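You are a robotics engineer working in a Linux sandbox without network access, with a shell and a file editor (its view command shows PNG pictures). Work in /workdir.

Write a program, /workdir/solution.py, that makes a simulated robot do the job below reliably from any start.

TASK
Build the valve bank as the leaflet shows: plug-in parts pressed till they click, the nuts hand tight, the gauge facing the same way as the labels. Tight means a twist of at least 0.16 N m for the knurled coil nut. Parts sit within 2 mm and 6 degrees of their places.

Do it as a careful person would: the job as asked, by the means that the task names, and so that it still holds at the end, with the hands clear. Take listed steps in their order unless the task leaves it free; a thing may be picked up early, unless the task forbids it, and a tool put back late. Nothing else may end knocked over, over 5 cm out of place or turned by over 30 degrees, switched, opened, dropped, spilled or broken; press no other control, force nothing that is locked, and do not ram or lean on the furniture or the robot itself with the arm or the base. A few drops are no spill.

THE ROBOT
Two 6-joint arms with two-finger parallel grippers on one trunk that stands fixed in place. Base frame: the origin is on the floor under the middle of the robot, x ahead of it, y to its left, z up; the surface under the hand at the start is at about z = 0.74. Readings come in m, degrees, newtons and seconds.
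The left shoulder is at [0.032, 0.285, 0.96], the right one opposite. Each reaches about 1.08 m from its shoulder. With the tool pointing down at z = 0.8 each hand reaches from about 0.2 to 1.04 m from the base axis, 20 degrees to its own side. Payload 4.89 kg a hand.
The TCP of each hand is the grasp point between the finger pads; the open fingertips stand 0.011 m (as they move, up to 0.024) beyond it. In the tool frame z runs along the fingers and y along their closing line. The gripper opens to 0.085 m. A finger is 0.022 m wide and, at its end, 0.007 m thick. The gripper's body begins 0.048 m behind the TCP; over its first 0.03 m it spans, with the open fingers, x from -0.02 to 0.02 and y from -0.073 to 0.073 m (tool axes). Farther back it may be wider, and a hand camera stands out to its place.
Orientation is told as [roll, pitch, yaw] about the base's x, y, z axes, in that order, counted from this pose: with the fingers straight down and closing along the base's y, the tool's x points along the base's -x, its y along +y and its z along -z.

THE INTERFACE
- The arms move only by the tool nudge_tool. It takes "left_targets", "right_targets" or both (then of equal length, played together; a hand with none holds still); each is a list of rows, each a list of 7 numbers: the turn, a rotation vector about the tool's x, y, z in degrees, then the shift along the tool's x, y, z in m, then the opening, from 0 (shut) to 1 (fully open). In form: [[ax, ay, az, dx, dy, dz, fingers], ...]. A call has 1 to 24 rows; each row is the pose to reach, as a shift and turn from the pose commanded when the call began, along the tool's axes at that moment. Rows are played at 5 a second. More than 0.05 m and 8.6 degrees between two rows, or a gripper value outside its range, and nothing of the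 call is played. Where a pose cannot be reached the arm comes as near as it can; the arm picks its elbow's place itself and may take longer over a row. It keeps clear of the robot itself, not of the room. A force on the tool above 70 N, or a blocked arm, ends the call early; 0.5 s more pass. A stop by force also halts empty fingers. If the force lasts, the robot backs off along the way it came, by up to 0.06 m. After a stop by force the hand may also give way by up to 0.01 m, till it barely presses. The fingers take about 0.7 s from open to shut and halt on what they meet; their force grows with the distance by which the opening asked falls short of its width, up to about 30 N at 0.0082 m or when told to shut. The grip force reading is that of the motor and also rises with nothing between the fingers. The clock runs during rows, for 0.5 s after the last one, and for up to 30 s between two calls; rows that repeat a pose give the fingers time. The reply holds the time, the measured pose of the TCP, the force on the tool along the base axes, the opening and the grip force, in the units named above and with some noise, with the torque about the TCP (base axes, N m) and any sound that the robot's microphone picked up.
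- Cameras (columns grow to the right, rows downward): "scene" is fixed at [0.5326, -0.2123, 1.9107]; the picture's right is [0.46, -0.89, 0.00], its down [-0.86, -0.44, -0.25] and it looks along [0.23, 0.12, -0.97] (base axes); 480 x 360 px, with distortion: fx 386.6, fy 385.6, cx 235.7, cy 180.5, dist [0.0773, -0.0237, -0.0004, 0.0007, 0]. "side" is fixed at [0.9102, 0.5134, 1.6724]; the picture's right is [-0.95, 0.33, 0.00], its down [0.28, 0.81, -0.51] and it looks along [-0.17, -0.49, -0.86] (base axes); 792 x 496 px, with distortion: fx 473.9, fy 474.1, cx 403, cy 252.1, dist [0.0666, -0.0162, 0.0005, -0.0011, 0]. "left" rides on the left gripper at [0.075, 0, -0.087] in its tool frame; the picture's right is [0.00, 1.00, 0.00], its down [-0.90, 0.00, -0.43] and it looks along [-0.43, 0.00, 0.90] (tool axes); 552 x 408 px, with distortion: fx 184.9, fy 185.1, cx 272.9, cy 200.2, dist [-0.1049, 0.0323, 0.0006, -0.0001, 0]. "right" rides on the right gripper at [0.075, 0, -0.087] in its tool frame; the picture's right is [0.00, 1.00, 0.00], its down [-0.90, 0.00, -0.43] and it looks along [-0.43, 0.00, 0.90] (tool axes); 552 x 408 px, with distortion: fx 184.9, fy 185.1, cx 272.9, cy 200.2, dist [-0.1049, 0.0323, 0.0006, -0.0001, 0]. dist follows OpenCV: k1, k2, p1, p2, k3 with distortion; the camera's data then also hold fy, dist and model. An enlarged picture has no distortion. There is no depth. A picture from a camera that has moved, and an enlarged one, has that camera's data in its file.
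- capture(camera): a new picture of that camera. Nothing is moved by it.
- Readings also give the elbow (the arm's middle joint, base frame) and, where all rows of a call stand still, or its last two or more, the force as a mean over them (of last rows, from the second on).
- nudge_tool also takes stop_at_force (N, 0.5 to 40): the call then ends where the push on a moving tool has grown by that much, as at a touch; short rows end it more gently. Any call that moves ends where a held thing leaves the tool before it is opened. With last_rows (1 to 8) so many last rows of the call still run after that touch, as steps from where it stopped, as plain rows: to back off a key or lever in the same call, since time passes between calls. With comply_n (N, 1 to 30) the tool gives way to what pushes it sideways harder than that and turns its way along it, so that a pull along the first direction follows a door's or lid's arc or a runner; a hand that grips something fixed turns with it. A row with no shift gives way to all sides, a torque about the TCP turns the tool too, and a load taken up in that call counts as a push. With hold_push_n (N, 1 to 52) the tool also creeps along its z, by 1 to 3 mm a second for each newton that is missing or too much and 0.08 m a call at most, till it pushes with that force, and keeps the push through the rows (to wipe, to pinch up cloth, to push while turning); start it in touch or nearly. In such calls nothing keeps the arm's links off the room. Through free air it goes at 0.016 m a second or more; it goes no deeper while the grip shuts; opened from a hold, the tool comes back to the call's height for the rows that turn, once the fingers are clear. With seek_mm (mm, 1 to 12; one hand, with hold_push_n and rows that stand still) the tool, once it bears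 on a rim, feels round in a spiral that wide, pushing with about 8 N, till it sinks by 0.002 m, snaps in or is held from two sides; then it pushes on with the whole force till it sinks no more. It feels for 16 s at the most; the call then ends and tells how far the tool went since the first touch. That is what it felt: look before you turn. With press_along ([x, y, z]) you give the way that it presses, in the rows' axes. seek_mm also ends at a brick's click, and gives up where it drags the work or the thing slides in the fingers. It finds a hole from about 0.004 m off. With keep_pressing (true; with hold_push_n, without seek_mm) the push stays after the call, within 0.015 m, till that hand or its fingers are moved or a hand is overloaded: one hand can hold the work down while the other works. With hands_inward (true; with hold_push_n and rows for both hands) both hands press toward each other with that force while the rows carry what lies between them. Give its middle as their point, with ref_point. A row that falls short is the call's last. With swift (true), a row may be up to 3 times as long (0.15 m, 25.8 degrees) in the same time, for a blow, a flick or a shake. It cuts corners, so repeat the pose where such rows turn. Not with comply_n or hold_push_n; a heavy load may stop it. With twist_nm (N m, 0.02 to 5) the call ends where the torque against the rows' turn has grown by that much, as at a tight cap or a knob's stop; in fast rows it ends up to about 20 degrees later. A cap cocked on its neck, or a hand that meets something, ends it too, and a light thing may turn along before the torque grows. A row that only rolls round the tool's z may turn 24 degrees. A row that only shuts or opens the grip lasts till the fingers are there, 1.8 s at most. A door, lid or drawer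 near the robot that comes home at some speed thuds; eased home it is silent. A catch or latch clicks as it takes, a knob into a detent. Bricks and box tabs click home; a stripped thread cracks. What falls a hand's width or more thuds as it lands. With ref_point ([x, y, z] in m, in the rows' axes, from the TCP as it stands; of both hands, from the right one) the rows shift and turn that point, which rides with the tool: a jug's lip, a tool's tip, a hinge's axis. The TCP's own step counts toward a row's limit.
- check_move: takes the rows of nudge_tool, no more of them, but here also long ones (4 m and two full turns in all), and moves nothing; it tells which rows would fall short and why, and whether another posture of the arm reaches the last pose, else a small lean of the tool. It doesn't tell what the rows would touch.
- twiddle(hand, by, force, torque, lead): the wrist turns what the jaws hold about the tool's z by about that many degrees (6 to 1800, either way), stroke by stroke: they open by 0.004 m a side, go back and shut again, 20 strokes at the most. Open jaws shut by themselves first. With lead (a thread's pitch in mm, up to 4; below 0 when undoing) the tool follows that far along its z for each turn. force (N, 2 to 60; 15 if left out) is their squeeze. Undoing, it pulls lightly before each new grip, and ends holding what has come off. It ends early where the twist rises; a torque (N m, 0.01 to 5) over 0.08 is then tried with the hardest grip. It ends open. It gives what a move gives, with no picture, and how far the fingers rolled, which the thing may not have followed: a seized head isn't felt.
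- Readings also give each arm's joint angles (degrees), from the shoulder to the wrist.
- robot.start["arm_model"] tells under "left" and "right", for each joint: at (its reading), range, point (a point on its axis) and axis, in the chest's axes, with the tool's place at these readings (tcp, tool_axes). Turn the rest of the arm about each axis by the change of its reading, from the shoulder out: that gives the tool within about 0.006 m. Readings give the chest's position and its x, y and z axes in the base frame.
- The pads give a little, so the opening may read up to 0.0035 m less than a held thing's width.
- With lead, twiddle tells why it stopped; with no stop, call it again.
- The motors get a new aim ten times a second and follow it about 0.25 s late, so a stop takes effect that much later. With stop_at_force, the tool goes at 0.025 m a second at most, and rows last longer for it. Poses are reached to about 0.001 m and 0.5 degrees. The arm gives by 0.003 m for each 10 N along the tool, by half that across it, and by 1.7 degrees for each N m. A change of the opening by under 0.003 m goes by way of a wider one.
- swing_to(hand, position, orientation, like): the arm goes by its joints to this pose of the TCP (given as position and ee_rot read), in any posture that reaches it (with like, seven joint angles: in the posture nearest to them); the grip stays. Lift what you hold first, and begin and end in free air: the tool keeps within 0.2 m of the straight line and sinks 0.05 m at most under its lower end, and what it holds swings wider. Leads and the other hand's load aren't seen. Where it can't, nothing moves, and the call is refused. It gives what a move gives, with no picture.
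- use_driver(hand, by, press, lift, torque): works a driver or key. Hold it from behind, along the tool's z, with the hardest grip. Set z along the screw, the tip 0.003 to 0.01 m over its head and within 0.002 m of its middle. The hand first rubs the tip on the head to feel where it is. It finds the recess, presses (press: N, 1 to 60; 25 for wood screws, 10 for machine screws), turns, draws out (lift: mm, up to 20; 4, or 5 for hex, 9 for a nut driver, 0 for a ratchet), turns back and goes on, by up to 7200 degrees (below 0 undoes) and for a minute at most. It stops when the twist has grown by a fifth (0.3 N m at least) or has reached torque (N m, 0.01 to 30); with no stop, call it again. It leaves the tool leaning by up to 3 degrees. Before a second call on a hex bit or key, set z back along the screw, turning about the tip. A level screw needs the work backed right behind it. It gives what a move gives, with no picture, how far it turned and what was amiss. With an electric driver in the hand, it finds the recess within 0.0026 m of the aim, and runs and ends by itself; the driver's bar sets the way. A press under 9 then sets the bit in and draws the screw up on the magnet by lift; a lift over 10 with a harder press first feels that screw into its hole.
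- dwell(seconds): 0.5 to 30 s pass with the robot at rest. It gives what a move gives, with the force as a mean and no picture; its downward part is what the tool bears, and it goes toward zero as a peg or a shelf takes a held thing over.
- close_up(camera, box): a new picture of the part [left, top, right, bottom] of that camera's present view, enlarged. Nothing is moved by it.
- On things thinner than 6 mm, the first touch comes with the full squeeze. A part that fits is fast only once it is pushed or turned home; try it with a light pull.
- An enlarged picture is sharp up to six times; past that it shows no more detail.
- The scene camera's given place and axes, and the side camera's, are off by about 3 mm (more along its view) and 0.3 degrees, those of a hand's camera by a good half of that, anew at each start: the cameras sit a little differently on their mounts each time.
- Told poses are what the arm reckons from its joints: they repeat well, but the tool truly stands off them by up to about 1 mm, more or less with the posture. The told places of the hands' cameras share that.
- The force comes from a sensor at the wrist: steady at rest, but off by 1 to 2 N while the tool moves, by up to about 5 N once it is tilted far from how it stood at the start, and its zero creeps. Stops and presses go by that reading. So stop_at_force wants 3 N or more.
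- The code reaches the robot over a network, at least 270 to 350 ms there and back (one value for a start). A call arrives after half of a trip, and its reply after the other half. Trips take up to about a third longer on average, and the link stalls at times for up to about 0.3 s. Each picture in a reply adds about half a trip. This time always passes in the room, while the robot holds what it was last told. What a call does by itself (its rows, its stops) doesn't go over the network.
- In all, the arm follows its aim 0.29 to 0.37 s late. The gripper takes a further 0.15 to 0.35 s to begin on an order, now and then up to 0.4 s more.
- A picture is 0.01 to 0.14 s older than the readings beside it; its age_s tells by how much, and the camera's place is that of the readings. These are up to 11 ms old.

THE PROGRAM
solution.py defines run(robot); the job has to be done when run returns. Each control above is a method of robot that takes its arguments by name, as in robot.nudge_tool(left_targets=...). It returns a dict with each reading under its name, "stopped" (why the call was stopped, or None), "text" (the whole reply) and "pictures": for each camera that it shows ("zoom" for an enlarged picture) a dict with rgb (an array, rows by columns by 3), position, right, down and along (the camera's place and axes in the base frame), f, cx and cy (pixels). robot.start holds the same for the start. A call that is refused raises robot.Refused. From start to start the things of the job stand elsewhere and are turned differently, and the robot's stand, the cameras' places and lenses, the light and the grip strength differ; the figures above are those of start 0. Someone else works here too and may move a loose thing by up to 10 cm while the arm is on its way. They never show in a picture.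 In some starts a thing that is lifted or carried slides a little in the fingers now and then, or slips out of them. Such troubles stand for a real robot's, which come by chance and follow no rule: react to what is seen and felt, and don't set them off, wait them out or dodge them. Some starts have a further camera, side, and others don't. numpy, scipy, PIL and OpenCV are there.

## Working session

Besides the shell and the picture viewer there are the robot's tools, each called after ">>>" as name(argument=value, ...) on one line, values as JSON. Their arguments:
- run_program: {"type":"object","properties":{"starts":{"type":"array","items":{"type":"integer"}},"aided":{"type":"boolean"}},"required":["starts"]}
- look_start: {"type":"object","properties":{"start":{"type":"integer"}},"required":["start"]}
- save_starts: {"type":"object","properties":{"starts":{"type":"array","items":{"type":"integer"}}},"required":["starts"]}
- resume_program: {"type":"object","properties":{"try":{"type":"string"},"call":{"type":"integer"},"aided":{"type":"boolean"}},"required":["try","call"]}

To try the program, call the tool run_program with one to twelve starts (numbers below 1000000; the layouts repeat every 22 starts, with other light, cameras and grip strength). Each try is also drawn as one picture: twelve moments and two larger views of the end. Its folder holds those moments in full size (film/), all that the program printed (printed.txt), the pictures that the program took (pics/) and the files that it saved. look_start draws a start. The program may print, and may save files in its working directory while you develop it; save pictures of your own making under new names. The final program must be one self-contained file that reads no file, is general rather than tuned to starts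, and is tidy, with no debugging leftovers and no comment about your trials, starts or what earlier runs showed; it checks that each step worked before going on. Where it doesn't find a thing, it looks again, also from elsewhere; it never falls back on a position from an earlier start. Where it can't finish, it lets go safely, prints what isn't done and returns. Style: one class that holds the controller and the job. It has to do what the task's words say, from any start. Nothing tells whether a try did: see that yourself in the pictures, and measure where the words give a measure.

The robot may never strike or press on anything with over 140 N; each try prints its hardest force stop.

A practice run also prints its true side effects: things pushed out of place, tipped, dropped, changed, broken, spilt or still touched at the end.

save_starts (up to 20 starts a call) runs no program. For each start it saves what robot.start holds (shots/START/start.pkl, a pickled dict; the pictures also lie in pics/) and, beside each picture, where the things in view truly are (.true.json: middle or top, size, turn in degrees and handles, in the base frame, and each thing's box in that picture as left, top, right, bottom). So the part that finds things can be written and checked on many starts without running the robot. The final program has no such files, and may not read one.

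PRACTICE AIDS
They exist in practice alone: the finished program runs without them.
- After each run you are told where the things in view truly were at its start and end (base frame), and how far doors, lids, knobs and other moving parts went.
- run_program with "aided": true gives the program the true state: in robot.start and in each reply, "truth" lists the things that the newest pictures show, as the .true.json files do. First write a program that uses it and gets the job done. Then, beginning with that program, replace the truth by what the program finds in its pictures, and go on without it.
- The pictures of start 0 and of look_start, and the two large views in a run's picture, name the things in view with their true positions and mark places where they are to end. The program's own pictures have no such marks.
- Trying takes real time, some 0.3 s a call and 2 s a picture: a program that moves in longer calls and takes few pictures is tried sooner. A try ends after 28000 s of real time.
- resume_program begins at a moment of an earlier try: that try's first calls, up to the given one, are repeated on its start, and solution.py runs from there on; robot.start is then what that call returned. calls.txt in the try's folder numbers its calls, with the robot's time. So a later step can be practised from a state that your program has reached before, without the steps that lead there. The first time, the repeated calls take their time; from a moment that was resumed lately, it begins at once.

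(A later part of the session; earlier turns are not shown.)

```bash
cd /workdir && cat src/a_geom.py src/b_shapes.py src/c_arm.py src/c_kinds.py
```

```text
"""Builds the valve bank of the leaflet: gaskets, valves, blanking block, coils, nuts, silencers, coupling, gauge.

Lengths are in metres and angles in degrees, except that shapes are drawn in millimetres. A pose is a 4 x 4 matrix.
"""
import re
from collections import Counter
from contextlib import suppress
from functools import lru_cache
from itertools import product
from types import SimpleNamespace as Record

import cv2
import numpy as np
from scipy.spatial import ConvexHull
from scipy.spatial.transform import Rotation

MM = 1e-3
X, Y, Z = np.eye(3)


# ---------------------------------------------------------------- poses

def shift(x=0.0, y=0.0, z=0.0):
    pose = np.eye(4)
    pose[:3, 3] = x, y, z
    return pose


def turn(axis, degrees=1):
    pose = np.eye(4)
    pose[:3, :3] = Rotation.from_rotvec(np.asarray(axis, float) * degrees, degrees=True).as_matrix()
    return pose


def frame(y, z, origin=(0, 0, 0)):
    """The pose with this z axis whose y axis is as near to y as it can be."""
    pose = shift(*origin)
    x = unit(np.cross(y, z))
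    pose[:3, :3] = np.stack([x, np.cross(unit(z), x), unit(z)], 1)
    return pose


def inverse(pose):
    back = np.eye(4)
    back[:3, :3] = pose[:3, :3].T
    back[:3, 3] = -pose[:3, :3].T @ pose[:3, 3]
    return back


def carry(pose, points):
    return points @ pose[:3, :3].T + pose[:3, 3]


def moved(pose, offset):
    return shift(*offset) @ pose


def turned(pose, rotation, about=None):
    """The pose turned by a rotation vector in base axes about a point, by default its own origin."""
    about = pose[:3, 3] if about is None else about
    return shift(*about) @ turn(rotation) @ shift(*-about) @ pose


def rotation_between(a, b):
    """The rotation vector in base axes that turns pose a like pose b."""
    return Rotation.from_matrix(b[:3, :3] @ a[:3, :3].T).as_rotvec(degrees=True)


def blend(a, b, share):
    return moved(turned(a, rotation_between(a, b) * share), (b - a)[:3, 3] * share)


def heading(vector):
    return np.degrees(np.arctan2(vector[..., 1], vector[..., 0]))


def toward(degrees):
    return np.array([np.cos(np.radians(degrees)), np.sin(np.radians(degrees)), 0])


def wrap(degrees, period=360):
    return (degrees + period / 2) % period - period / 2


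def length(vector):
    return np.linalg.norm(vector, axis=-1)


def unit(vector):
    return np.asarray(vector) / (length(vector)[..., None] + 1e-12)


def angle_of(cosine):
    return np.degrees(np.arccos(np.clip(cosine, -1, 1)))


# ---------------------------------------------------------------- shapes

def circle(radius, z, x=0, y=0, sides=32):
    angle = np.linspace(0, 2 * np.pi, sides, endpoint=False)
    return np.stack([x + radius * np.cos(angle), y + radius * np.sin(angle), np.full(sides, z)], 1)


def rectangle(half_x, half_y, z, x=0, y=0, radius=0):
    angles = np.radians([0, 30, 60, 90] if radius else [0])
    return np.array([(x + sx * (half_x - radius) + radius * np.cos(angle + k * np.pi / 2),
                      y + sy * (half_y - radius) + radius * np.sin(angle + k * np.pi / 2), z)
                     for k, (sx, sy) in enumerate([(1, 1), (-1, 1), (-1, -1), (1, -1)]) for angle in angles])


def lathe(*profile, x=0, y=0, sides=32):
    return np.vstack([circle(radius, z, x, y, sides) for radius, z in profile])


def slab(half_x, half_y, low, high, radius=0, bevel=0):
    levels = [(bevel, low), (0, low + bevel), (0, high - bevel), (bevel, high)]
    return np.vstack([rectangle(half_x - cut, half_y - cut, z, radius=max(radius - cut, 0)) for cut, z in levels])


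def box(xs, ys, zs):
    return np.array(list(product(xs, ys, zs)), float)


def along_x(corners, z):
    """Lays a solid that was drawn along z along x, at the height z."""
    return corners[:, [2, 0, 1]] + [0, 0, z]


def edge_samples(corners, hull):
    """Ends, face normals and sharpness of each edge of a convex solid."""
    normals = hull.equations[:, :3]
    return [(*corners[np.intersect1d(hull.simplices[face], hull.simplices[other])], normals[face], normals[other],
             normals[face] @ normals[other] < 0.3)
            for face, others in enumerate(hull.neighbors) for other in others[others > face]
            if normals[face] @ normals[other] < 0.9999]


def skin_samples(corners, hull, spacing):
    """Evenly spread points on a convex solid, each followed by the normal there."""
    samples = []
    for face, plane in zip(corners[hull.simplices], hull.equations):
        steps = int(length(face - np.roll(face, 1, 0)).max() / spacing * 1.5) + 1
        shares = np.array([(a, b, steps - a - b) for a in range(steps + 1) for b in range(steps + 1 - a)]) / steps
        samples.append(np.hstack([shares @ face, np.tile(plane[:3], (len(shares), 1))]))
    samples = np.vstack(samples)
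    return samples[np.unique(np.round(samples[:, :3] / spacing), axis=0, return_index=True)[1]]


def shape(*solids, marks=(), spacing=1.0):
    """A rigid thing made of (colour, corners) convex solids and flat outlines, with samples of its edges and skin."""
    made = Record(colours=[colour for colour, _ in solids], corners=[], planes=[])
    edges, skin = [], []
    for number, (_, corners) in enumerate(solids):
        hull = ConvexHull(corners)
        made.corners.append(corners[hull.vertices] * MM)
        made.planes.append(np.unique(hull.equations.round(5), axis=0) * [1, 1, 1, MM])
        edges += edge_samples(corners, hull)
        skin.append(np.pad(skin_samples(corners, hull, 2.5 * spacing), ((0, 0), (0, 1)), constant_values=number))
    for outline in marks:
        normal = unit(np.cross(outline[1] - outline[0], outline[2] - outline[1]))
        edges += [(a, b, normal, normal, True) for a, b in zip(outline, np.roll(outline, -1, 0))]
    samples = []
    for a, b, first, second, sharp in edges:
        count = int(np.ceil(length(b - a) / spacing))
        samples += [(*(a + (b - a) * (k + 0.5) / count) * MM, *unit(b - a), *first, *second, sharp,
                     length(b - a) / count / spacing) for k in range(count)]
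    samples, skin = np.array(samples), np.vstack(skin)
    made.points, made.tangents, made.first, made.second = np.split(samples[:, :12], 4, axis=1)
    made.sharp, made.weights = samples[:, 12] > 0, samples[:, 13]
    skin = skin[depth_in(made, skin[:, :3] * MM + skin[:, 3:6] * 0.2 * MM) < 0]
    made.skin, made.normals, made.solid = skin[:, :3] * MM, skin[:, 3:6], skin[:, 6].astype(int)
    made.hull = np.vstack(made.corners)
    made.middle = (made.hull.min(0) + made.hull.max(0)) / 2
    made.radius = length(made.hull - made.middle).max()
    return made


def depth_in(form, points):
    """How deep the points lie inside the shape; below zero outside."""
    return -np.min([(points @ planes[:, :3].T + planes[:, 3]).max(-1) for planes in form.planes], 0)


def hides(form, points, eye, margin):
    """Which points lie behind the shape, grown by the margin, as seen from the eye, all in the shape's frame."""
    hidden = np.zeros(len(points), bool)
    for planes in form.planes:
        if (planes[:, :3] @ eye + planes[:, 3]).max() < 0.01:
            continue
        depth = points @ planes[:, :3].T + planes[:, 3] - margin
        rate = (eye - points) @ planes[:, :3].T
        crossing = -depth / np.where(np.abs(rate) < 1e-12, 1e-12, rate)
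        enters = np.where(rate < 0, crossing, 0).max(1)
        leaves = np.where(rate >= 0, crossing, 1).min(1)
        hidden |= np.maximum(enters, 0) < np.minimum(leaves, 1)
    return hidden


# ---------------------------------------------------------------- the things of the job

STEM = ("brass", lathe((2.9, 0), (3.9, 1.2), (3.9, 11)))
STATIONS = {"red": 87, "blue": 29, "green": -29, "dark": -87}
PORTS = [(22, -148), (-22, -148), (-24, 146), (18, 146)]


def manifold_shape():
    pins = [(x, y) for x in (-14, 14) for y in STATIONS.values()]
    labels = [(colour, box((-43.5, -36.5), (y - 17, y + 17), (0, 0.1))) for colour, y in STATIONS.items()]
    plates = [(colour, box((-45.1, -45), (y - 20, y + 20), (-19.5, -6.7))) for colour, y in STATIONS.items()]
    return shape(("metal", slab(45, 180, -26, 0, 4, 0.9)), *labels, *plates,
                 *[("brass", lathe((3.9, 0), (3.9, 9.5), (2.6, 11), x=x, y=y, sides=24)) for x, y in pins],
                 marks=[circle(1.85, 11, x, y, 16) for x, y in pins], spacing=1.5)


def valve_shape(colour):
    fittings = [("brass", along_x(lathe((6.3, side * a), (6.3, side * b), sides=6)[:, [1, 0, 2]], 15))
                for side in (-1, 1) for a, b in ((26, 29), (32.5, 36))]
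    return shape((colour, slab(26, 15, 0, 26, 2, 0.6)), ("metal", lathe((5, 26), (5, 55))),
                 ("metal", lathe((4, 55), (4, 65.5), (2.8, 67))), *fittings)


TABLE = 0.74
MANIFOLD = manifold_shape()
RACK = shape(("wood", slab(35, 110, 0, 8)), *[("wood", box((-27, 27), (y - 8, y + 8), (8, 17))) for y in (-84, -28, 28, 84)],
             spacing=2)
HOLDER = shape(("wood", slab(65, 90, 0, 18, 3)), spacing=2)
LEAFLET = shape(("white", np.array([(x, y, z) for y in (-210, 210) for x, z in ((0, 0), (160, 0), (160, 268))])), spacing=4)
SHAPES = {
    "gasket": shape(("orange", slab(27, 16, 0, 3, 4)),
                    marks=[circle(4.63, z, x, sides=24)[::way] for x in (-14, 14) for z, way in ((3, 1), (0, -1))]),
    **{colour + " valve": valve_shape(colour) for colour in ("red", "blue", "green")},
    "blanking block": shape(("dark", slab(26, 15, 0, 16, 2, 0.6)), marks=[circle(3, 16, x, sides=16) for x in (-14, 14)]),
    "coil": shape(("dark", lathe((15, 0), (16, 1), (16, 8))), ("metal", lathe((16.1, 8), (16.1, 22))),
                  ("dark", lathe((16, 22), (16, 29), (15, 30)))),
    "nut": shape(("yellow", lathe((12.3, 0), (12.8, 0.5), (12.8, 11.5), (12.3, 12))), marks=[circle(5.3, 12)]),
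    "silencer": shape(STEM, ("brass", lathe((9.1, 11), (9.1, 18), sides=6)),
                      ("orange", lathe((7.45, 18), (7.45, 30.2), (5.1, 42), (4.1, 43)))),
    "coupling": shape(STEM, ("brass", lathe((9.3, 11), (9.3, 19.7), sides=6)), ("metal", lathe((7.15, 19.7), (7.15, 32))),
                      ("red", lathe((7, 32), (7, 35.7))), marks=[circle(3.1, 35.7)]),
    "gauge": shape(STEM, ("brass", lathe((7, 11), (7, 22), sides=6)),
                   ("dark", along_x(lathe((19.1, -8.1), (20.9, -6.6), (20.9, 13), (20.3, 13.7)), 42)),
                   ("white", along_x(lathe((18.6, -8.3), (18.6, -8.1)), 42))),
}


# ---------------------------------------------------------------- the arms and grippers

SIDES = {"left": 1, "right": -1}
OTHER = {"left": "right", "right": "left"}
DOWN = np.diag([-1.0, 1, -1, 1])
CAMERA = shift(0.0751, 0, -0.0874) @ turn(Y, -25.52) @ turn(Z, 90)
FULL_GAP = 0.0853
SHOULDER = np.array([0.06, 0.42, 0.96])
UPPER_ARM, FOREARM, WRIST_ASIDE, WRIST_AHEAD, WRIST_TO_TCP = 0.425, 0.392, 0.134, 0.1, 0.242


def tip_reach(gap):
    """How far the fingertips stand beyond the TCP at this opening."""
    return np.sqrt(0.0575 ** 2 - (0.037 - (FULL_GAP - gap) / 2) ** 2) - 0.0332


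def pad_solids(gap):
    inner, tip = gap / 2 / MM, tip_reach(gap) / MM
    outline = [(11, tip - 37.4)] + [(5.9 + 5.1 * np.cos(a), tip - 5.1 + 5.1 * np.sin(a)) for a in np.linspace(0, np.pi / 2, 5)]
    return [("dark", np.array([(way * x, side * y, z) for y in (inner, inner + 6.55) for way in (-1, 1) for x, z in outline]))
            for side in (-1, 1)]


@lru_cache(maxsize=None)
def gripper(gap_mm):
    """The gripper with its camera, in the tool frame."""
    inner, tip = gap_mm / 2, tip_reach(gap_mm * MM) / MM
    elbow_y, elbow_z = np.interp(gap_mm, (0, 34, 85), (55, 61, 66)), np.interp(gap_mm, (0, 34, 85), (-66, -74, -90))
    finger = [(11, [(inner, tip), (inner + 7, tip), (inner, tip - 38), (inner + 7, tip - 38)]),
              (8, [(inner + 7, tip - 5), (inner + 12.5, tip - 8), (inner + 7, tip - 40), (inner + 13.5, tip - 40)]),
              (13.5, [(inner + 7, tip - 38), (inner + 28, tip - 46), (inner + 32, tip - 52), (inner + 7, tip - 54),
                      (elbow_y + 7, elbow_z + 3), (elbow_y + 5, elbow_z - 7), (30, -90)]),
              (19.5, [(inner + 1, tip - 41), (inner + 12, tip - 39), (inner + 14, tip - 47), (7, -80), (19, -86)])]
    solids = [np.array([(x, side * y, z) for x in (-half, half) for y, z in outline])
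              for half, outline in finger for side in (-1, 1)]
    solids += [np.vstack([box((-16, 16), (-21, 21), (-48,)), box((-20, 20), (-42, 42), (-78, -98))]),
               lathe((38, -96), (40, -200), sides=12), box((-58, -30), (-19, 19), (-82, -126)),
               np.array([(x, y, z) for y in (-22, 22) for x, z in ((65, -92), (87, -82), (100, -108), (77, -120))]),
               box((36, 70), (-8, 8), (-102, -129))]
    return shape(*[("dark", corners) for corners in solids], spacing=2.8)


def posture(hand, poses):
    """How the arm stands for each of the tool poses, with its elbow up."""
    side = SIDES[hand]
    shoulder = SHOULDER * [1, side, 1]
    axis = poses[..., :3, 2]
    wrist = poses[..., :3, 3] - WRIST_TO_TCP * axis
    away = wrist - shoulder
    swing = np.radians(heading(away)) + side * np.arcsin(np.minimum(WRIST_ASIDE / length(away[..., :2]), 1))
    ahead = np.stack([np.cos(swing), np.sin(swing), np.zeros_like(swing)], -1)
    aside = np.cross(Z, ahead)
    outward = unit(np.cross(axis, aside))
    reach = wrist - WRIST_AHEAD * outward - shoulder
    span = np.hypot((reach * ahead).sum(-1), reach[..., 2])
    bend = angle_of((span ** 2 - UPPER_ARM ** 2 - FOREARM ** 2) / (2 * UPPER_ARM * FOREARM))
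    rise = np.arctan2(reach[..., 2], (reach * ahead).sum(-1)) + np.radians(bend) * FOREARM / (UPPER_ARM + FOREARM)
    elbow = shoulder + UPPER_ARM * (np.cos(rise)[..., None] * ahead + np.sin(rise)[..., None] * Z)
    roll = np.degrees(np.arctan2((poses[..., :3, 1] * outward).sum(-1), -(poses[..., :3, 0] * outward).sum(-1)))
    return Record(bend=bend, roll=roll, lean=90 - angle_of((axis * aside).sum(-1)), wrist=wrist, outward=outward,
                  knuckle=shoulder + reach, outer=side * aside, elbow=elbow, ahead=ahead)


def reachable(hand, poses, least_bend=14):
    arm = posture(hand, poses)
    return (arm.bend > least_bend) & (arm.bend < 150) & (np.abs(arm.roll) < 170) & (np.abs(arm.lean) < 62)


def with_roll(hand, pose, roll):
    """The pose rolled about the tool's axis till the arm's last joint stands at this angle."""
    return pose @ turn(Z, roll - posture(hand, pose).roll)




# ---------------------------------------------------------------- how the parts lie and how they are held

def grips(closings, width, point, reach, leans, cost=0, aside=0, approach=-Z):
    """Ways to hold a part, as tool poses in its frame.

    The fingers close along one of the closings on the point and reach so far beyond it. They come along the approach,
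    leaning about the closing line; a leaning finger's lower corner is moved aside, toward the point.
    """
    made = []
    for closing, lean in product([way * closing for closing in closings for way in (1, -1)],
                                 sorted({way * lean for lean in leans for way in (1, -1)})):
        centre = frame(closing, approach, point * MM) @ turn(Y, lean)
        offset = shift(aside * MM * np.clip(lean / 20, -1, 1), 0, reach * MM - tip_reach(width * MM))
        made.append(Record(pose=centre @ offset, centre=centre, width=width * MM, cost=cost))
    return made


def squared(pose, grip):
    """A part's pose in the tool frame once the closing fingers have centred it and set it square between them."""
    centre = inverse(grip.pose) @ grip.centre
    error = inverse(centre) @ pose @ grip.centre
    kept = shift(error[0, 3], 0, error[2, 3]) @ turn(Y, rotation_between(np.eye(4), error)[1])
    return centre @ kept @ inverse(grip.centre)


def stem_grips(width, height):
    return (grips(ROUND, width, height * Z, 7, LEANS[:3]) + grips(ROUND, width, height * Z, 5, LEANS[3:5])
            + grips(ROUND, width, (height + 1) * Z, 4, LEANS[5:], 0.3)
            + grips(ROUND, width, (height + 2) * Z, 4.5, (36, 45, 135), 0.4, -6.5))


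def gauge_grips():
    centre, diameters = 2.8 * X + 42 * Z, [turn(X, slope)[:3, 1] for slope in (0, 15, -15, 25, -25, 35, -35)]
    return (grips(diameters, 41.8, centre, 5, (0, 12, 24, 36, 45, 54), approach=X)
            + grips(diameters, 41.8, centre, 5, (0, 24, 36, 45, 54), approach=-X)
            + grips([X], 21.8, centre, 8, LEANS + (65, 90))
            + grips([Z], 62.9, 31.4 * Z, 6, (0, 12, 24, 36, 45), 0.5, approach=X))


ROUND = [toward(angle) for angle in range(0, 180, 15)]
LEANS = (0, 6, 12, 20, 28, 36, 45, 54)
STANDS, LIES = (-Z, 1), (Y, 360)
VALVE = Record(rests=[(-Z, 180), LIES], symmetry=180, entry=8 * MM, clicks=True, top=(26, 14),
               grips=grips([Y], 30, 19 * Z, 7, LEANS) + grips([Y], 30, 22 * Z, 6, LEANS[:3], 0.15)
               + grips(ROUND, 10, 45 * Z, 6, LEANS, 1))
KINDS = {
    "gasket": Record(paints=["orange"], rests=[(-Z, 180)], symmetry=180, entry=11 * MM, clicks=False, top=(3, 0),
                     grips=grips([Y], 32, 1.5 * Z, 2.5, [0]) + grips([Y], 32, 1.5 * Z, 1, LEANS[:4], 0.3, 6)),
    **{colour + " valve": Record(paints=[colour], **vars(VALVE)) for colour in ("red", "blue", "green")},
    "blanking block": Record(paints=["dark"], rests=[(-Z, 180), LIES, (X, 360)], symmetry=180, entry=8 * MM, clicks=True,
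                             top=(16, 0), grips=[grip for closing, width in ((Y, 30), (X, 52))
                                    for grip in grips([closing], width, 9 * Z, 5, LEANS + (135,), aside=6)]),
    "coil": Record(paints=["dark"], rests=[STANDS, LIES], symmetry=15, entry=41 * MM, clicks=False, top=(30, 14),
                   grips=grips(ROUND, 32, 18 * Z, 7, LEANS)),
    "nut": Record(paints=["yellow"], rests=[STANDS, LIES], symmetry=15, entry=11 * MM, clicks=False,
                  grips=grips(ROUND, 25.6, 7.5 * Z, 4.5, LEANS, aside=6.5)),
    "silencer": Record(paints=["orange"], rests=[STANDS, LIES], symmetry=60, entry=11 * MM, clicks=True,
                       top=(43, 0), grips=stem_grips(14.9, 27)),
    "coupling": Record(paints=["red"], rests=[STANDS, LIES, (Z, 1)], symmetry=60, entry=11 * MM, clicks=True,
                       top=(35.7, 0), grips=stem_grips(14.3, 28.5)),
    "gauge": Record(paints=["white", "dark"], symmetry=360, entry=11 * MM, clicks=True,
                    rests=[(X, 360), (-X, 360), ((0, 0.91, -0.42), 360), ((0, -0.91, -0.42), 360)],
                    top=(62.9, 0), grips=gauge_grips()),
}
STEPS = [(kind, shift(x * MM, y * MM, z * MM) @ turn(Z, yaw)) for kinds, places, z, yaw in [
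    (["gasket"] * 4, [(0, y) for y in STATIONS.values()], 0, 0),
    (["red valve", "blue valve", "green valve", "blanking block"], [(0, y) for y in STATIONS.values()], 3, 0),
    (["coil"] * 3, [(0, y) for y in STATIONS.values()], 29, 0),
    (["nut"] * 3, [(0, y) for y in STATIONS.values()], 59, 0),
    (["silencer", "silencer", "coupling"], PORTS[:3], -11, 30),
    (["gauge"], PORTS[3:], -11, 0)] for kind, (x, y) in zip(kinds, places)]
```

```bash
cd /workdir && cat src/d_view.py src/e_find.py
```

```text
# ---------------------------------------------------------------- pictures

def camera_pose(picture):
    return frame(picture["down"], picture["along"], picture["position"])


def make_view(picture, pose):
    """An enlarged picture, which has no distortion, taken from the pose."""
    rgb = np.asarray(picture["rgb"])
    tone = cv2.GaussianBlur(np.log(rgb.astype(np.float32) + 40), (0, 0), 0.8)
    brightness = tone.mean(2, keepdims=True)
    return Record(pose=pose, eye=pose[:3, 3], rgb=rgb, size=np.array(rgb.shape[1::-1]), blockers=[],
                  focal=np.array([picture["f"], picture.get("fy", picture["f"])]),
                  centre=np.array([picture["cx"], picture["cy"]]), tone=0.8 * brightness + 2.2 * (tone - brightness))


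def project(view, points):
    local = (points - view.pose[:3, 3]) @ view.pose[:3, :3]
    return local[..., :2] / np.maximum(local[..., 2:], MM) * view.focal + view.centre


def in_picture(view, pixels, border=0):
    return ((pixels >= border) & (pixels < view.size - 1 - border)).all(-1)


def unblocked(view, points, margin=1.2 * MM):
    clear = np.ones(len(points), bool)
    for form, pose in view.blockers:
        back = inverse(pose)
        clear &= ~hides(form, carry(back, points), carry(back, view.eye), margin)
    return clear


def model_edges(view, form, pose):
    """The shape's outlines and sharp edges as they would show: points, pixels, normals in the picture, weights."""
    eye = carry(inverse(pose), view.eye)
    sight = eye - form.points
    first, second = (form.first * sight).sum(1) > 0, (form.second * sight).sum(1) > 0
    index = np.flatnonzero((first != second) | (first & form.sharp))
    index = index[in_picture(view, project(view, carry(pose, form.points[index])), 4)]
    index = index[~hides(form, form.points[index], eye, -0.15 * MM)]
    index = index[unblocked(view, carry(pose, form.points[index]))]
    points = carry(pose, form.points[index])
    pixels = project(view, points)
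    along = project(view, points + form.tangents[index] @ pose[:3, :3].T * 1e-4) - pixels
    across_sight = length(np.cross(form.tangents[index], unit(sight[index])))
    return points, pixels, unit(along[:, ::-1] * [1, -1]), form.weights[index] * across_sight


def picture_edges(view, pixels, normals, reach):
    """How far along each normal the picture's nearest clear edge lies, and how much it counts (0 to 1)."""
    steps = np.arange(-int(reach) - 3, int(reach) + 4)
    line = pixels[:, None] + steps[:, None] * normals[:, None]
    side = normals[:, None, ::-1] * [1, -1]
    profile = sum(cv2.remap(view.tone, (line + k * side).astype(np.float32), None, cv2.INTER_LINEAR,
                            borderMode=cv2.BORDER_REPLICATE) for k in (-1.5, 0, 1.5)) / 3
    slope = length(profile[:, 2:] - profile[:, :-2]) / 2
    a, b, c = slope[:, :-2], slope[:, 1:-1], slope[:, 2:]
    merit = np.where((b >= a) & (b > c), b * np.exp(-0.5 * (steps[2:-2] / reach) ** 2), 0)
    best = merit.argmax(1)
    a, b, c, merit = (values[np.arange(len(best)), best] for values in (a, b, c, merit))
    offset = steps[2:-2][best] + np.clip(0.5 * (a - c) / np.minimum(a - 2 * b + c, -1e-6), -0.5, 0.5)
    return offset, np.clip((np.where(merit > 0, b, 0) - 0.02) / 0.05, 0, 1)


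def fit(views, form, pose, spread, axes=np.eye(4), reaches=(10, 6, 4, 3, 2, 2)):
    """Moves the pose till the shape's edges lie on those of the pictures.

    spread is how far it may be off along and about the given axes (mm and degrees). Returns the pose and the share
    of its edges that were found.
    """
    freedom = np.kron(np.eye(2), axes[:3, :3].T) * np.array(spread, float)[:, None]
    total, share = np.zeros(6), 0.0
    for reach in reaches:
        pivot = carry(pose, form.middle)
        rates, offsets, strengths, weights = [], [], [], []
        for view in views:
            points, pixels, normals, weight = model_edges(view, form, pose)
            if len(points):
                motion = freedom[:, None, :3] * MM + np.cross(np.radians(freedom[:, None, 3:]), points - pivot)
                rates.append(((project(view, points + motion * 1e-3) - pixels) * normals).sum(-1).T * 1e3)
                offset, strength = picture_edges(view, pixels, normals, reach)
                offsets.append(offset), strengths.append(strength), weights.append(weight)
        if not rates:
            return pose, 0.0
        rates, offsets, strengths, weights = map(np.concatenate, (rates, offsets, strengths, weights))
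        step = np.zeros(6)
        for _ in range(6):
            trust = weights * strengths / (1 + ((offsets - rates @ step) / (reach / 3)) ** 2) / (2 * reach)
            step = np.linalg.solve(rates.T @ (rates * trust[:, None]) + np.eye(6), rates.T @ (trust * offsets) - total)
        total += step
        change = step @ freedom
        pose = moved(turned(pose, change[3:], pivot), change[:3] * MM)
        share = (weights * np.sqrt(strengths) * (np.abs(offsets - rates @ step) < 1.5)).sum() / weights.sum()
    return pose, share


# ---------------------------------------------------------------- telling things by colour and outline

HUES = {"wood": (22, 38, 0.3), "red": (-15, 12, 0.45), "orange": (12, 29, 0.6), "brass": (38, 50, 0.35),
        "yellow": (50, 66, 0.42), "green": (100, 160, 0.45), "blue": (223, 250, 0.45)}
PAINT = {name: number for number, name in enumerate(["hidden", "metal", "bench", "white", "dark", *HUES])}


def bench_colour(views):
    """The colour that one camera gives the grey bench, which fills most of its views."""
    pixels = np.vstack([view.rgb[::4, ::4].reshape(-1, 3) for view in views]).astype(float) + 1
    tints = pixels / pixels.mean(1, keepdims=True)
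    return np.median(pixels[length(tints - np.median(tints, 0)) < 0.06], 0)


def paints(view, bench):
    """The number of the paint in each pixel."""
    balanced = cv2.GaussianBlur((view.rgb / bench).astype(np.float32), (0, 0), 0.8)
    hue, saturation, value = cv2.split(cv2.cvtColor(balanced, cv2.COLOR_RGB2HSV))
    found = np.select([value < 0.58, saturation > 0.3, value > 1.33, value > 0.68],
                      [PAINT[name] for name in ("dark", "metal", "white", "bench")], PAINT["metal"]).astype(np.uint8)
    for name, (low, high, least) in HUES.items():
        dimmest = 0.45 if name == "wood" else 0.3
        found[((hue - low) % 360 < high - low) & (saturation > least) & (value > dimmest)] = PAINT[name]
    for form, pose in view.blockers:
        found[silhouette(view, form, pose, 3)] = PAINT["hidden"]
    return found


def render(view, form, pose, corner=(0, 0), size=None):
    """The paints of a shape as the view would show them, in a window of the picture."""
    canvas = np.zeros(tuple(view.size if size is None else size)[::-1], np.uint8)
    solids = [carry(pose, corners) for corners in form.corners]
    for number in np.argsort([-length(corners.mean(0) - view.eye) for corners in solids]):
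        if ((solids[number] - view.eye) @ view.pose[:3, 2]).min() > 0.01:
            outline = cv2.convexHull(((project(view, solids[number]) - corner) * 16).astype(np.int32))
            cv2.fillConvexPoly(canvas, outline, PAINT[form.colours[number]], shift=4)
    return canvas


def grown(mask, pixels):
    disc = cv2.getStructuringElement(cv2.MORPH_ELLIPSE, (2 * abs(pixels) + 1,) * 2)
    return (cv2.dilate if pixels > 0 else cv2.erode)(mask.astype(np.uint8), disc) > 0


def silhouette(view, form, pose, margin=0):
    return grown(render(view, form, pose), margin)


def on_level(view, pixels, height):
    """Where the pixels' lines of sight meet a level plane."""
    rays = np.concatenate([(pixels - view.centre) / view.focal, np.ones_like(pixels[..., :1])], -1) @ view.pose[:3, :3].T
    return view.eye + rays * (height - view.eye[2]) / np.minimum(rays[..., 2:], -1e-3)


def match(view, paint, form, pose, leeway=(0, 0)):
    """Slides the shape over its level, by up to so many pixels, to where the paints suit it best.

    Returns that pose and how well they suit, up to 1.
    """
    middle = carry(pose, form.middle)
    rim = int(max(2, 3 * MM * view.focal[0] / ((middle - view.eye) @ view.pose[:3, 2])))
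    outline = project(view, carry(pose, form.hull))
    corner = np.floor(outline.min(0)).astype(int) - rim - 2
    size = np.minimum(np.ceil(outline.max(0)).astype(int) + rim + 3 - corner, 2 * view.size)
    drawn = render(view, form, pose, corner, size)
    outside = ~grown(drawn, 1)
    leeway = np.array(leeway, int)
    window = cv2.warpAffine(paint, np.hstack([np.eye(2), (leeway - corner)[:, None]]), tuple(size + 2 * leeway),
                            flags=cv2.INTER_NEAREST, borderValue=PAINT["metal"])
    numbers, areas = np.unique(drawn[drawn > PAINT["metal"]], return_counts=True)
    weights = np.zeros(len(PAINT))
    weights[numbers] = areas ** -0.3 / (areas ** 0.7).sum()
    layers = [(0.4 * (window == PAINT["hidden"]) - 0.3 * (window == PAINT["bench"]), weights[drawn])]
    layers += [(window == number, weights[number] * ((drawn == number) - 0.6 * (grown(drawn == number, rim + 1) & outside)))
               for number in numbers]
    merit = sum(cv2.matchTemplate(np.float32(seen), np.float32(wanted), cv2.TM_CCORR) for seen, wanted in layers)
    _, best, _, where = cv2.minMaxLoc(merit)
    place = on_level(view, project(view, middle) + where - leeway, middle[2])
    return moved(pose, place - middle), best


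def resting(form, down, place, yaw=0):
    """The shape's pose with this side down and its middle above the place."""
    up = -unit(down)
    pose = turn(Z, yaw) @ inverse(frame(Y if abs(up[1]) < 0.7 else Z, up))
    return moved(pose, place - [*carry(pose, form.middle)[:2], carry(pose, form.hull)[:, 2].min()])


def mosaic(views, height):
    """The paints of all views laid out on a level, and a view from far above that shows them so."""
    plan = Record(pose=frame(-X, -Z, (0.88, -0.15, height + 20)), size=np.array([640, 320]), focal=np.full(2, 8000.0))
    plan.eye, plan.centre = plan.pose[:3, 3], plan.size / 2
    points = on_level(plan, np.indices(plan.size).T.astype(float), height)
    paint, nearest = np.full(points.shape[:2], PAINT["metal"], np.uint8), np.full(points.shape[:2], np.inf)
    for view in views:
        seen = cv2.remap(view.paint, project(view, points).astype(np.float32), None, cv2.INTER_NEAREST)
        distance = np.where(seen > 0, length(points - view.eye), np.inf)
        paint, nearest = np.where(distance < nearest, seen, paint), np.minimum(distance, nearest)
    return plan, paint


def showing(views, form, pose, share=0.9):
    """The views that show at least that share of the shape."""
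    outline = carry(pose, form.hull)
    return [view for view in views if in_picture(view, project(view, outline), 3).mean() > share
            and unblocked(view, outline[::7]).mean() > 0.7]


def find_fixture(views, form, base, level, yaws):
    """The pose of a large thing whose origin is at the height base and whose paints lie near the level."""
    plan, paint = mosaic(views, level)
    if "wood" in form.colours:
        paint[paint == PAINT["orange"]] = PAINT["wood"]
    start = shift(*plan.eye[:2], base)
    pose, suits = max((match(plan, paint, form, start @ turn(Z, yaw), plan.size / 2) for yaw in yaws),
                      key=lambda found: found[1])
    pose, share = fit(views, form, pose, (8, 8, 0, 0, 0, 4), reaches=(12, 8, 6, 4, 3, 2))
    return pose if suits > 0.25 and share > 0.35 else None


def follow_fixture(views, form, pose):
    """The pose of a loose wooden fixture, which is sought afresh if it doesn't show where it was."""
    views = showing(views, form, pose, 0.3)
    if not views or fit(views, form, pose, (1, 1, 0, 0, 0, 0.5), reaches=(3, 2))[1] > 0.35:
        return pose
    found = find_fixture(views, form, TABLE, TABLE + 0.015, range(-90, 90, 6))
    return pose if found is None else found


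def find_leaflet(views, manifold):
    """The leaflet's pose, from the long white edge on which it stands."""
    plan, paint = mosaic(views, TABLE)
    white = np.float32((paint == PAINT["white"]) & ~silhouette(plan, MANIFOLD, manifold, 10))
    strip, found = shape(("white", box((0, 20), (-210, 210), (0, 1))), spacing=20), []
    for yaw in range(-45, 46, 2):
        pose = shift(*plan.eye[:2], TABLE) @ turn(Z, yaw)
        behind, before = (render(plan, strip, pose @ shift(x), plan.centre - 100, (200, 200)) > 0 for x in (0, -0.02))
        _, best, _, where = cv2.minMaxLoc(cv2.filter2D(white, -1, np.float32(behind) - before, borderType=0))
        found.append((best / behind.sum(), yaw, on_level(plan, np.array(where), TABLE)))
    suits, yaw, place = max(found, key=lambda entry: entry[0])
    pose, share = fit(views, LEAFLET, shift(*place) @ turn(Z, yaw), (5, 20, 0, 0, 0, 2), reaches=(20, 12, 8, 6, 4, 3))
    return pose if suits > 0.2 and share > 0.35 else None


def unexplained(view, things):
    """The view's paints, with those hidden that these things account for."""
    paint = view.paint.copy()
    for form, pose in things:
        drawn = render(view, form, pose)
        for number in np.unique(drawn[drawn > 0]):
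            shown = PAINT["white"] if number == PAINT["metal"] else number
            paint[grown(drawn == number, 4) & (paint == shown)] = PAINT["metal"]
        if form is LEAFLET:
            paint[grown(drawn, 3)] = PAINT["hidden"]
    return np.where(paint == PAINT["wood"], np.uint8(PAINT["orange"]), paint)


def patches(view, paint, name):
    """The middle of each patch of one paint that may belong to a part, and how far it spreads, in pixels."""
    per_mm = MM * view.focal[0] / (view.eye[2] - TABLE)
    core = grown(paint == PAINT[name], -max(1, round((5 if name in ("dark", "white") else 1) * per_mm)))
    _, _, boxes, middles = cv2.connectedComponentsWithStats(core.astype(np.uint8))
    return [(middle, max(width, height) / 2) for (_, _, width, height, area), middle in zip(boxes[1:], middles[1:])
            if area > 6 * per_mm ** 2 and max(width, height) < 130 * per_mm]


def standing_places(view, pixel, supports):
    """Where a part that shows in the pixel may stand: on the table or on one of the (shape, pose) supports."""
    places = []
    for form, pose in supports:
        level = carry(pose, form.corners[-1 if form is RACK else 0])[:, 2].max()
        place = on_level(view, pixel, level + 0.008)
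        if depth_in(form, carry(inverse(pose), np.array([*place[:2], level - 0.013]))) > -0.006:
            places.append(place - [0, 0, 0.008])
    return places + [on_level(view, pixel, TABLE + 0.012) - [0, 0, 0.012]]


def judge(views, kind, pose, spread):
    """Fits a part to the views that show it. Its merit tells how well both its edges and its paints suit them."""
    form = SHAPES[kind]
    views = showing(views, form, pose)
    pose, share = fit(views, form, pose, spread, reaches=(8, 6, 4, 3, 2))
    suits = np.mean([match(view, view.loose, form, pose, (1, 1))[1] for view in views] or [0])
    return Record(kind=kind, pose=pose, merit=share ** 1.5 * max(suits, 0) ** 0.5, share=share, suits=suits)


def guesses(view, kind, supports):
    """The resting poses of this kind of part that suit the view's patches of paint best."""
    form = SHAPES[kind]
    for middle, spread in [patch for name in KINDS[kind].paints for patch in patches(view, view.loose, name)]:
        for place, (down, period) in product(standing_places(view, middle, supports), KINDS[kind].rests):
            leeway = [min(spread, 40) + form.radius * view.focal[0] / length(place - view.eye)] * 2
            tries = [match(view, view.loose, form, resting(form, down, place, yaw), leeway) for yaw in range(0, period, 15)]
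            pose, suits = max(tries, key=lambda found: found[1])
            if suits > 0.3:
                yield pose


def overlap(a, b):
    """How deep two (shape, pose) things reach into each other."""
    if length(carry(a[1], a[0].middle) - carry(b[1], b[0].middle)) > a[0].radius + b[0].radius:
        return 0
    return max(depth_in(one[0], carry(inverse(one[1]) @ other[1], np.vstack([other[0].skin, other[0].middle]))).max()
               for one, other in ((a, b), (b, a)))


def things_of(parts):
    return [(SHAPES[part.kind], part.pose) for part in parts]


def spot(views, wanted, fixed):
    """Finds loose parts, at most those in the list of wanted kinds, around and on the fixed (shape, pose) things."""
    supports = [thing for thing in fixed if any(thing[0] is form for form in (MANIFOLD, RACK, HOLDER))]
    parts, wanted = [], list(wanted)
    for least in (0.55, 0.3):
        for view in views:
            view.loose = unexplained(view, fixed + things_of(parts))
        found = [judge(views, kind, pose, (3, 3, 0, 0, 0, 8))
                 for view, kind in product(views, sorted(set(wanted))) for pose in guesses(view, kind, supports)]
        if least > 0.5: spot.all = found
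        for part in sorted(found, key=lambda part: -part.merit - 0.1 * part.pose[2, 2]):
            if part.merit > least and part.kind in wanted and all(
                    overlap(*things_of([part]), other) < 1.4 * MM for other in fixed + things_of(parts)):
                parts.append(part)
                wanted.remove(part.kind)
    return parts
```

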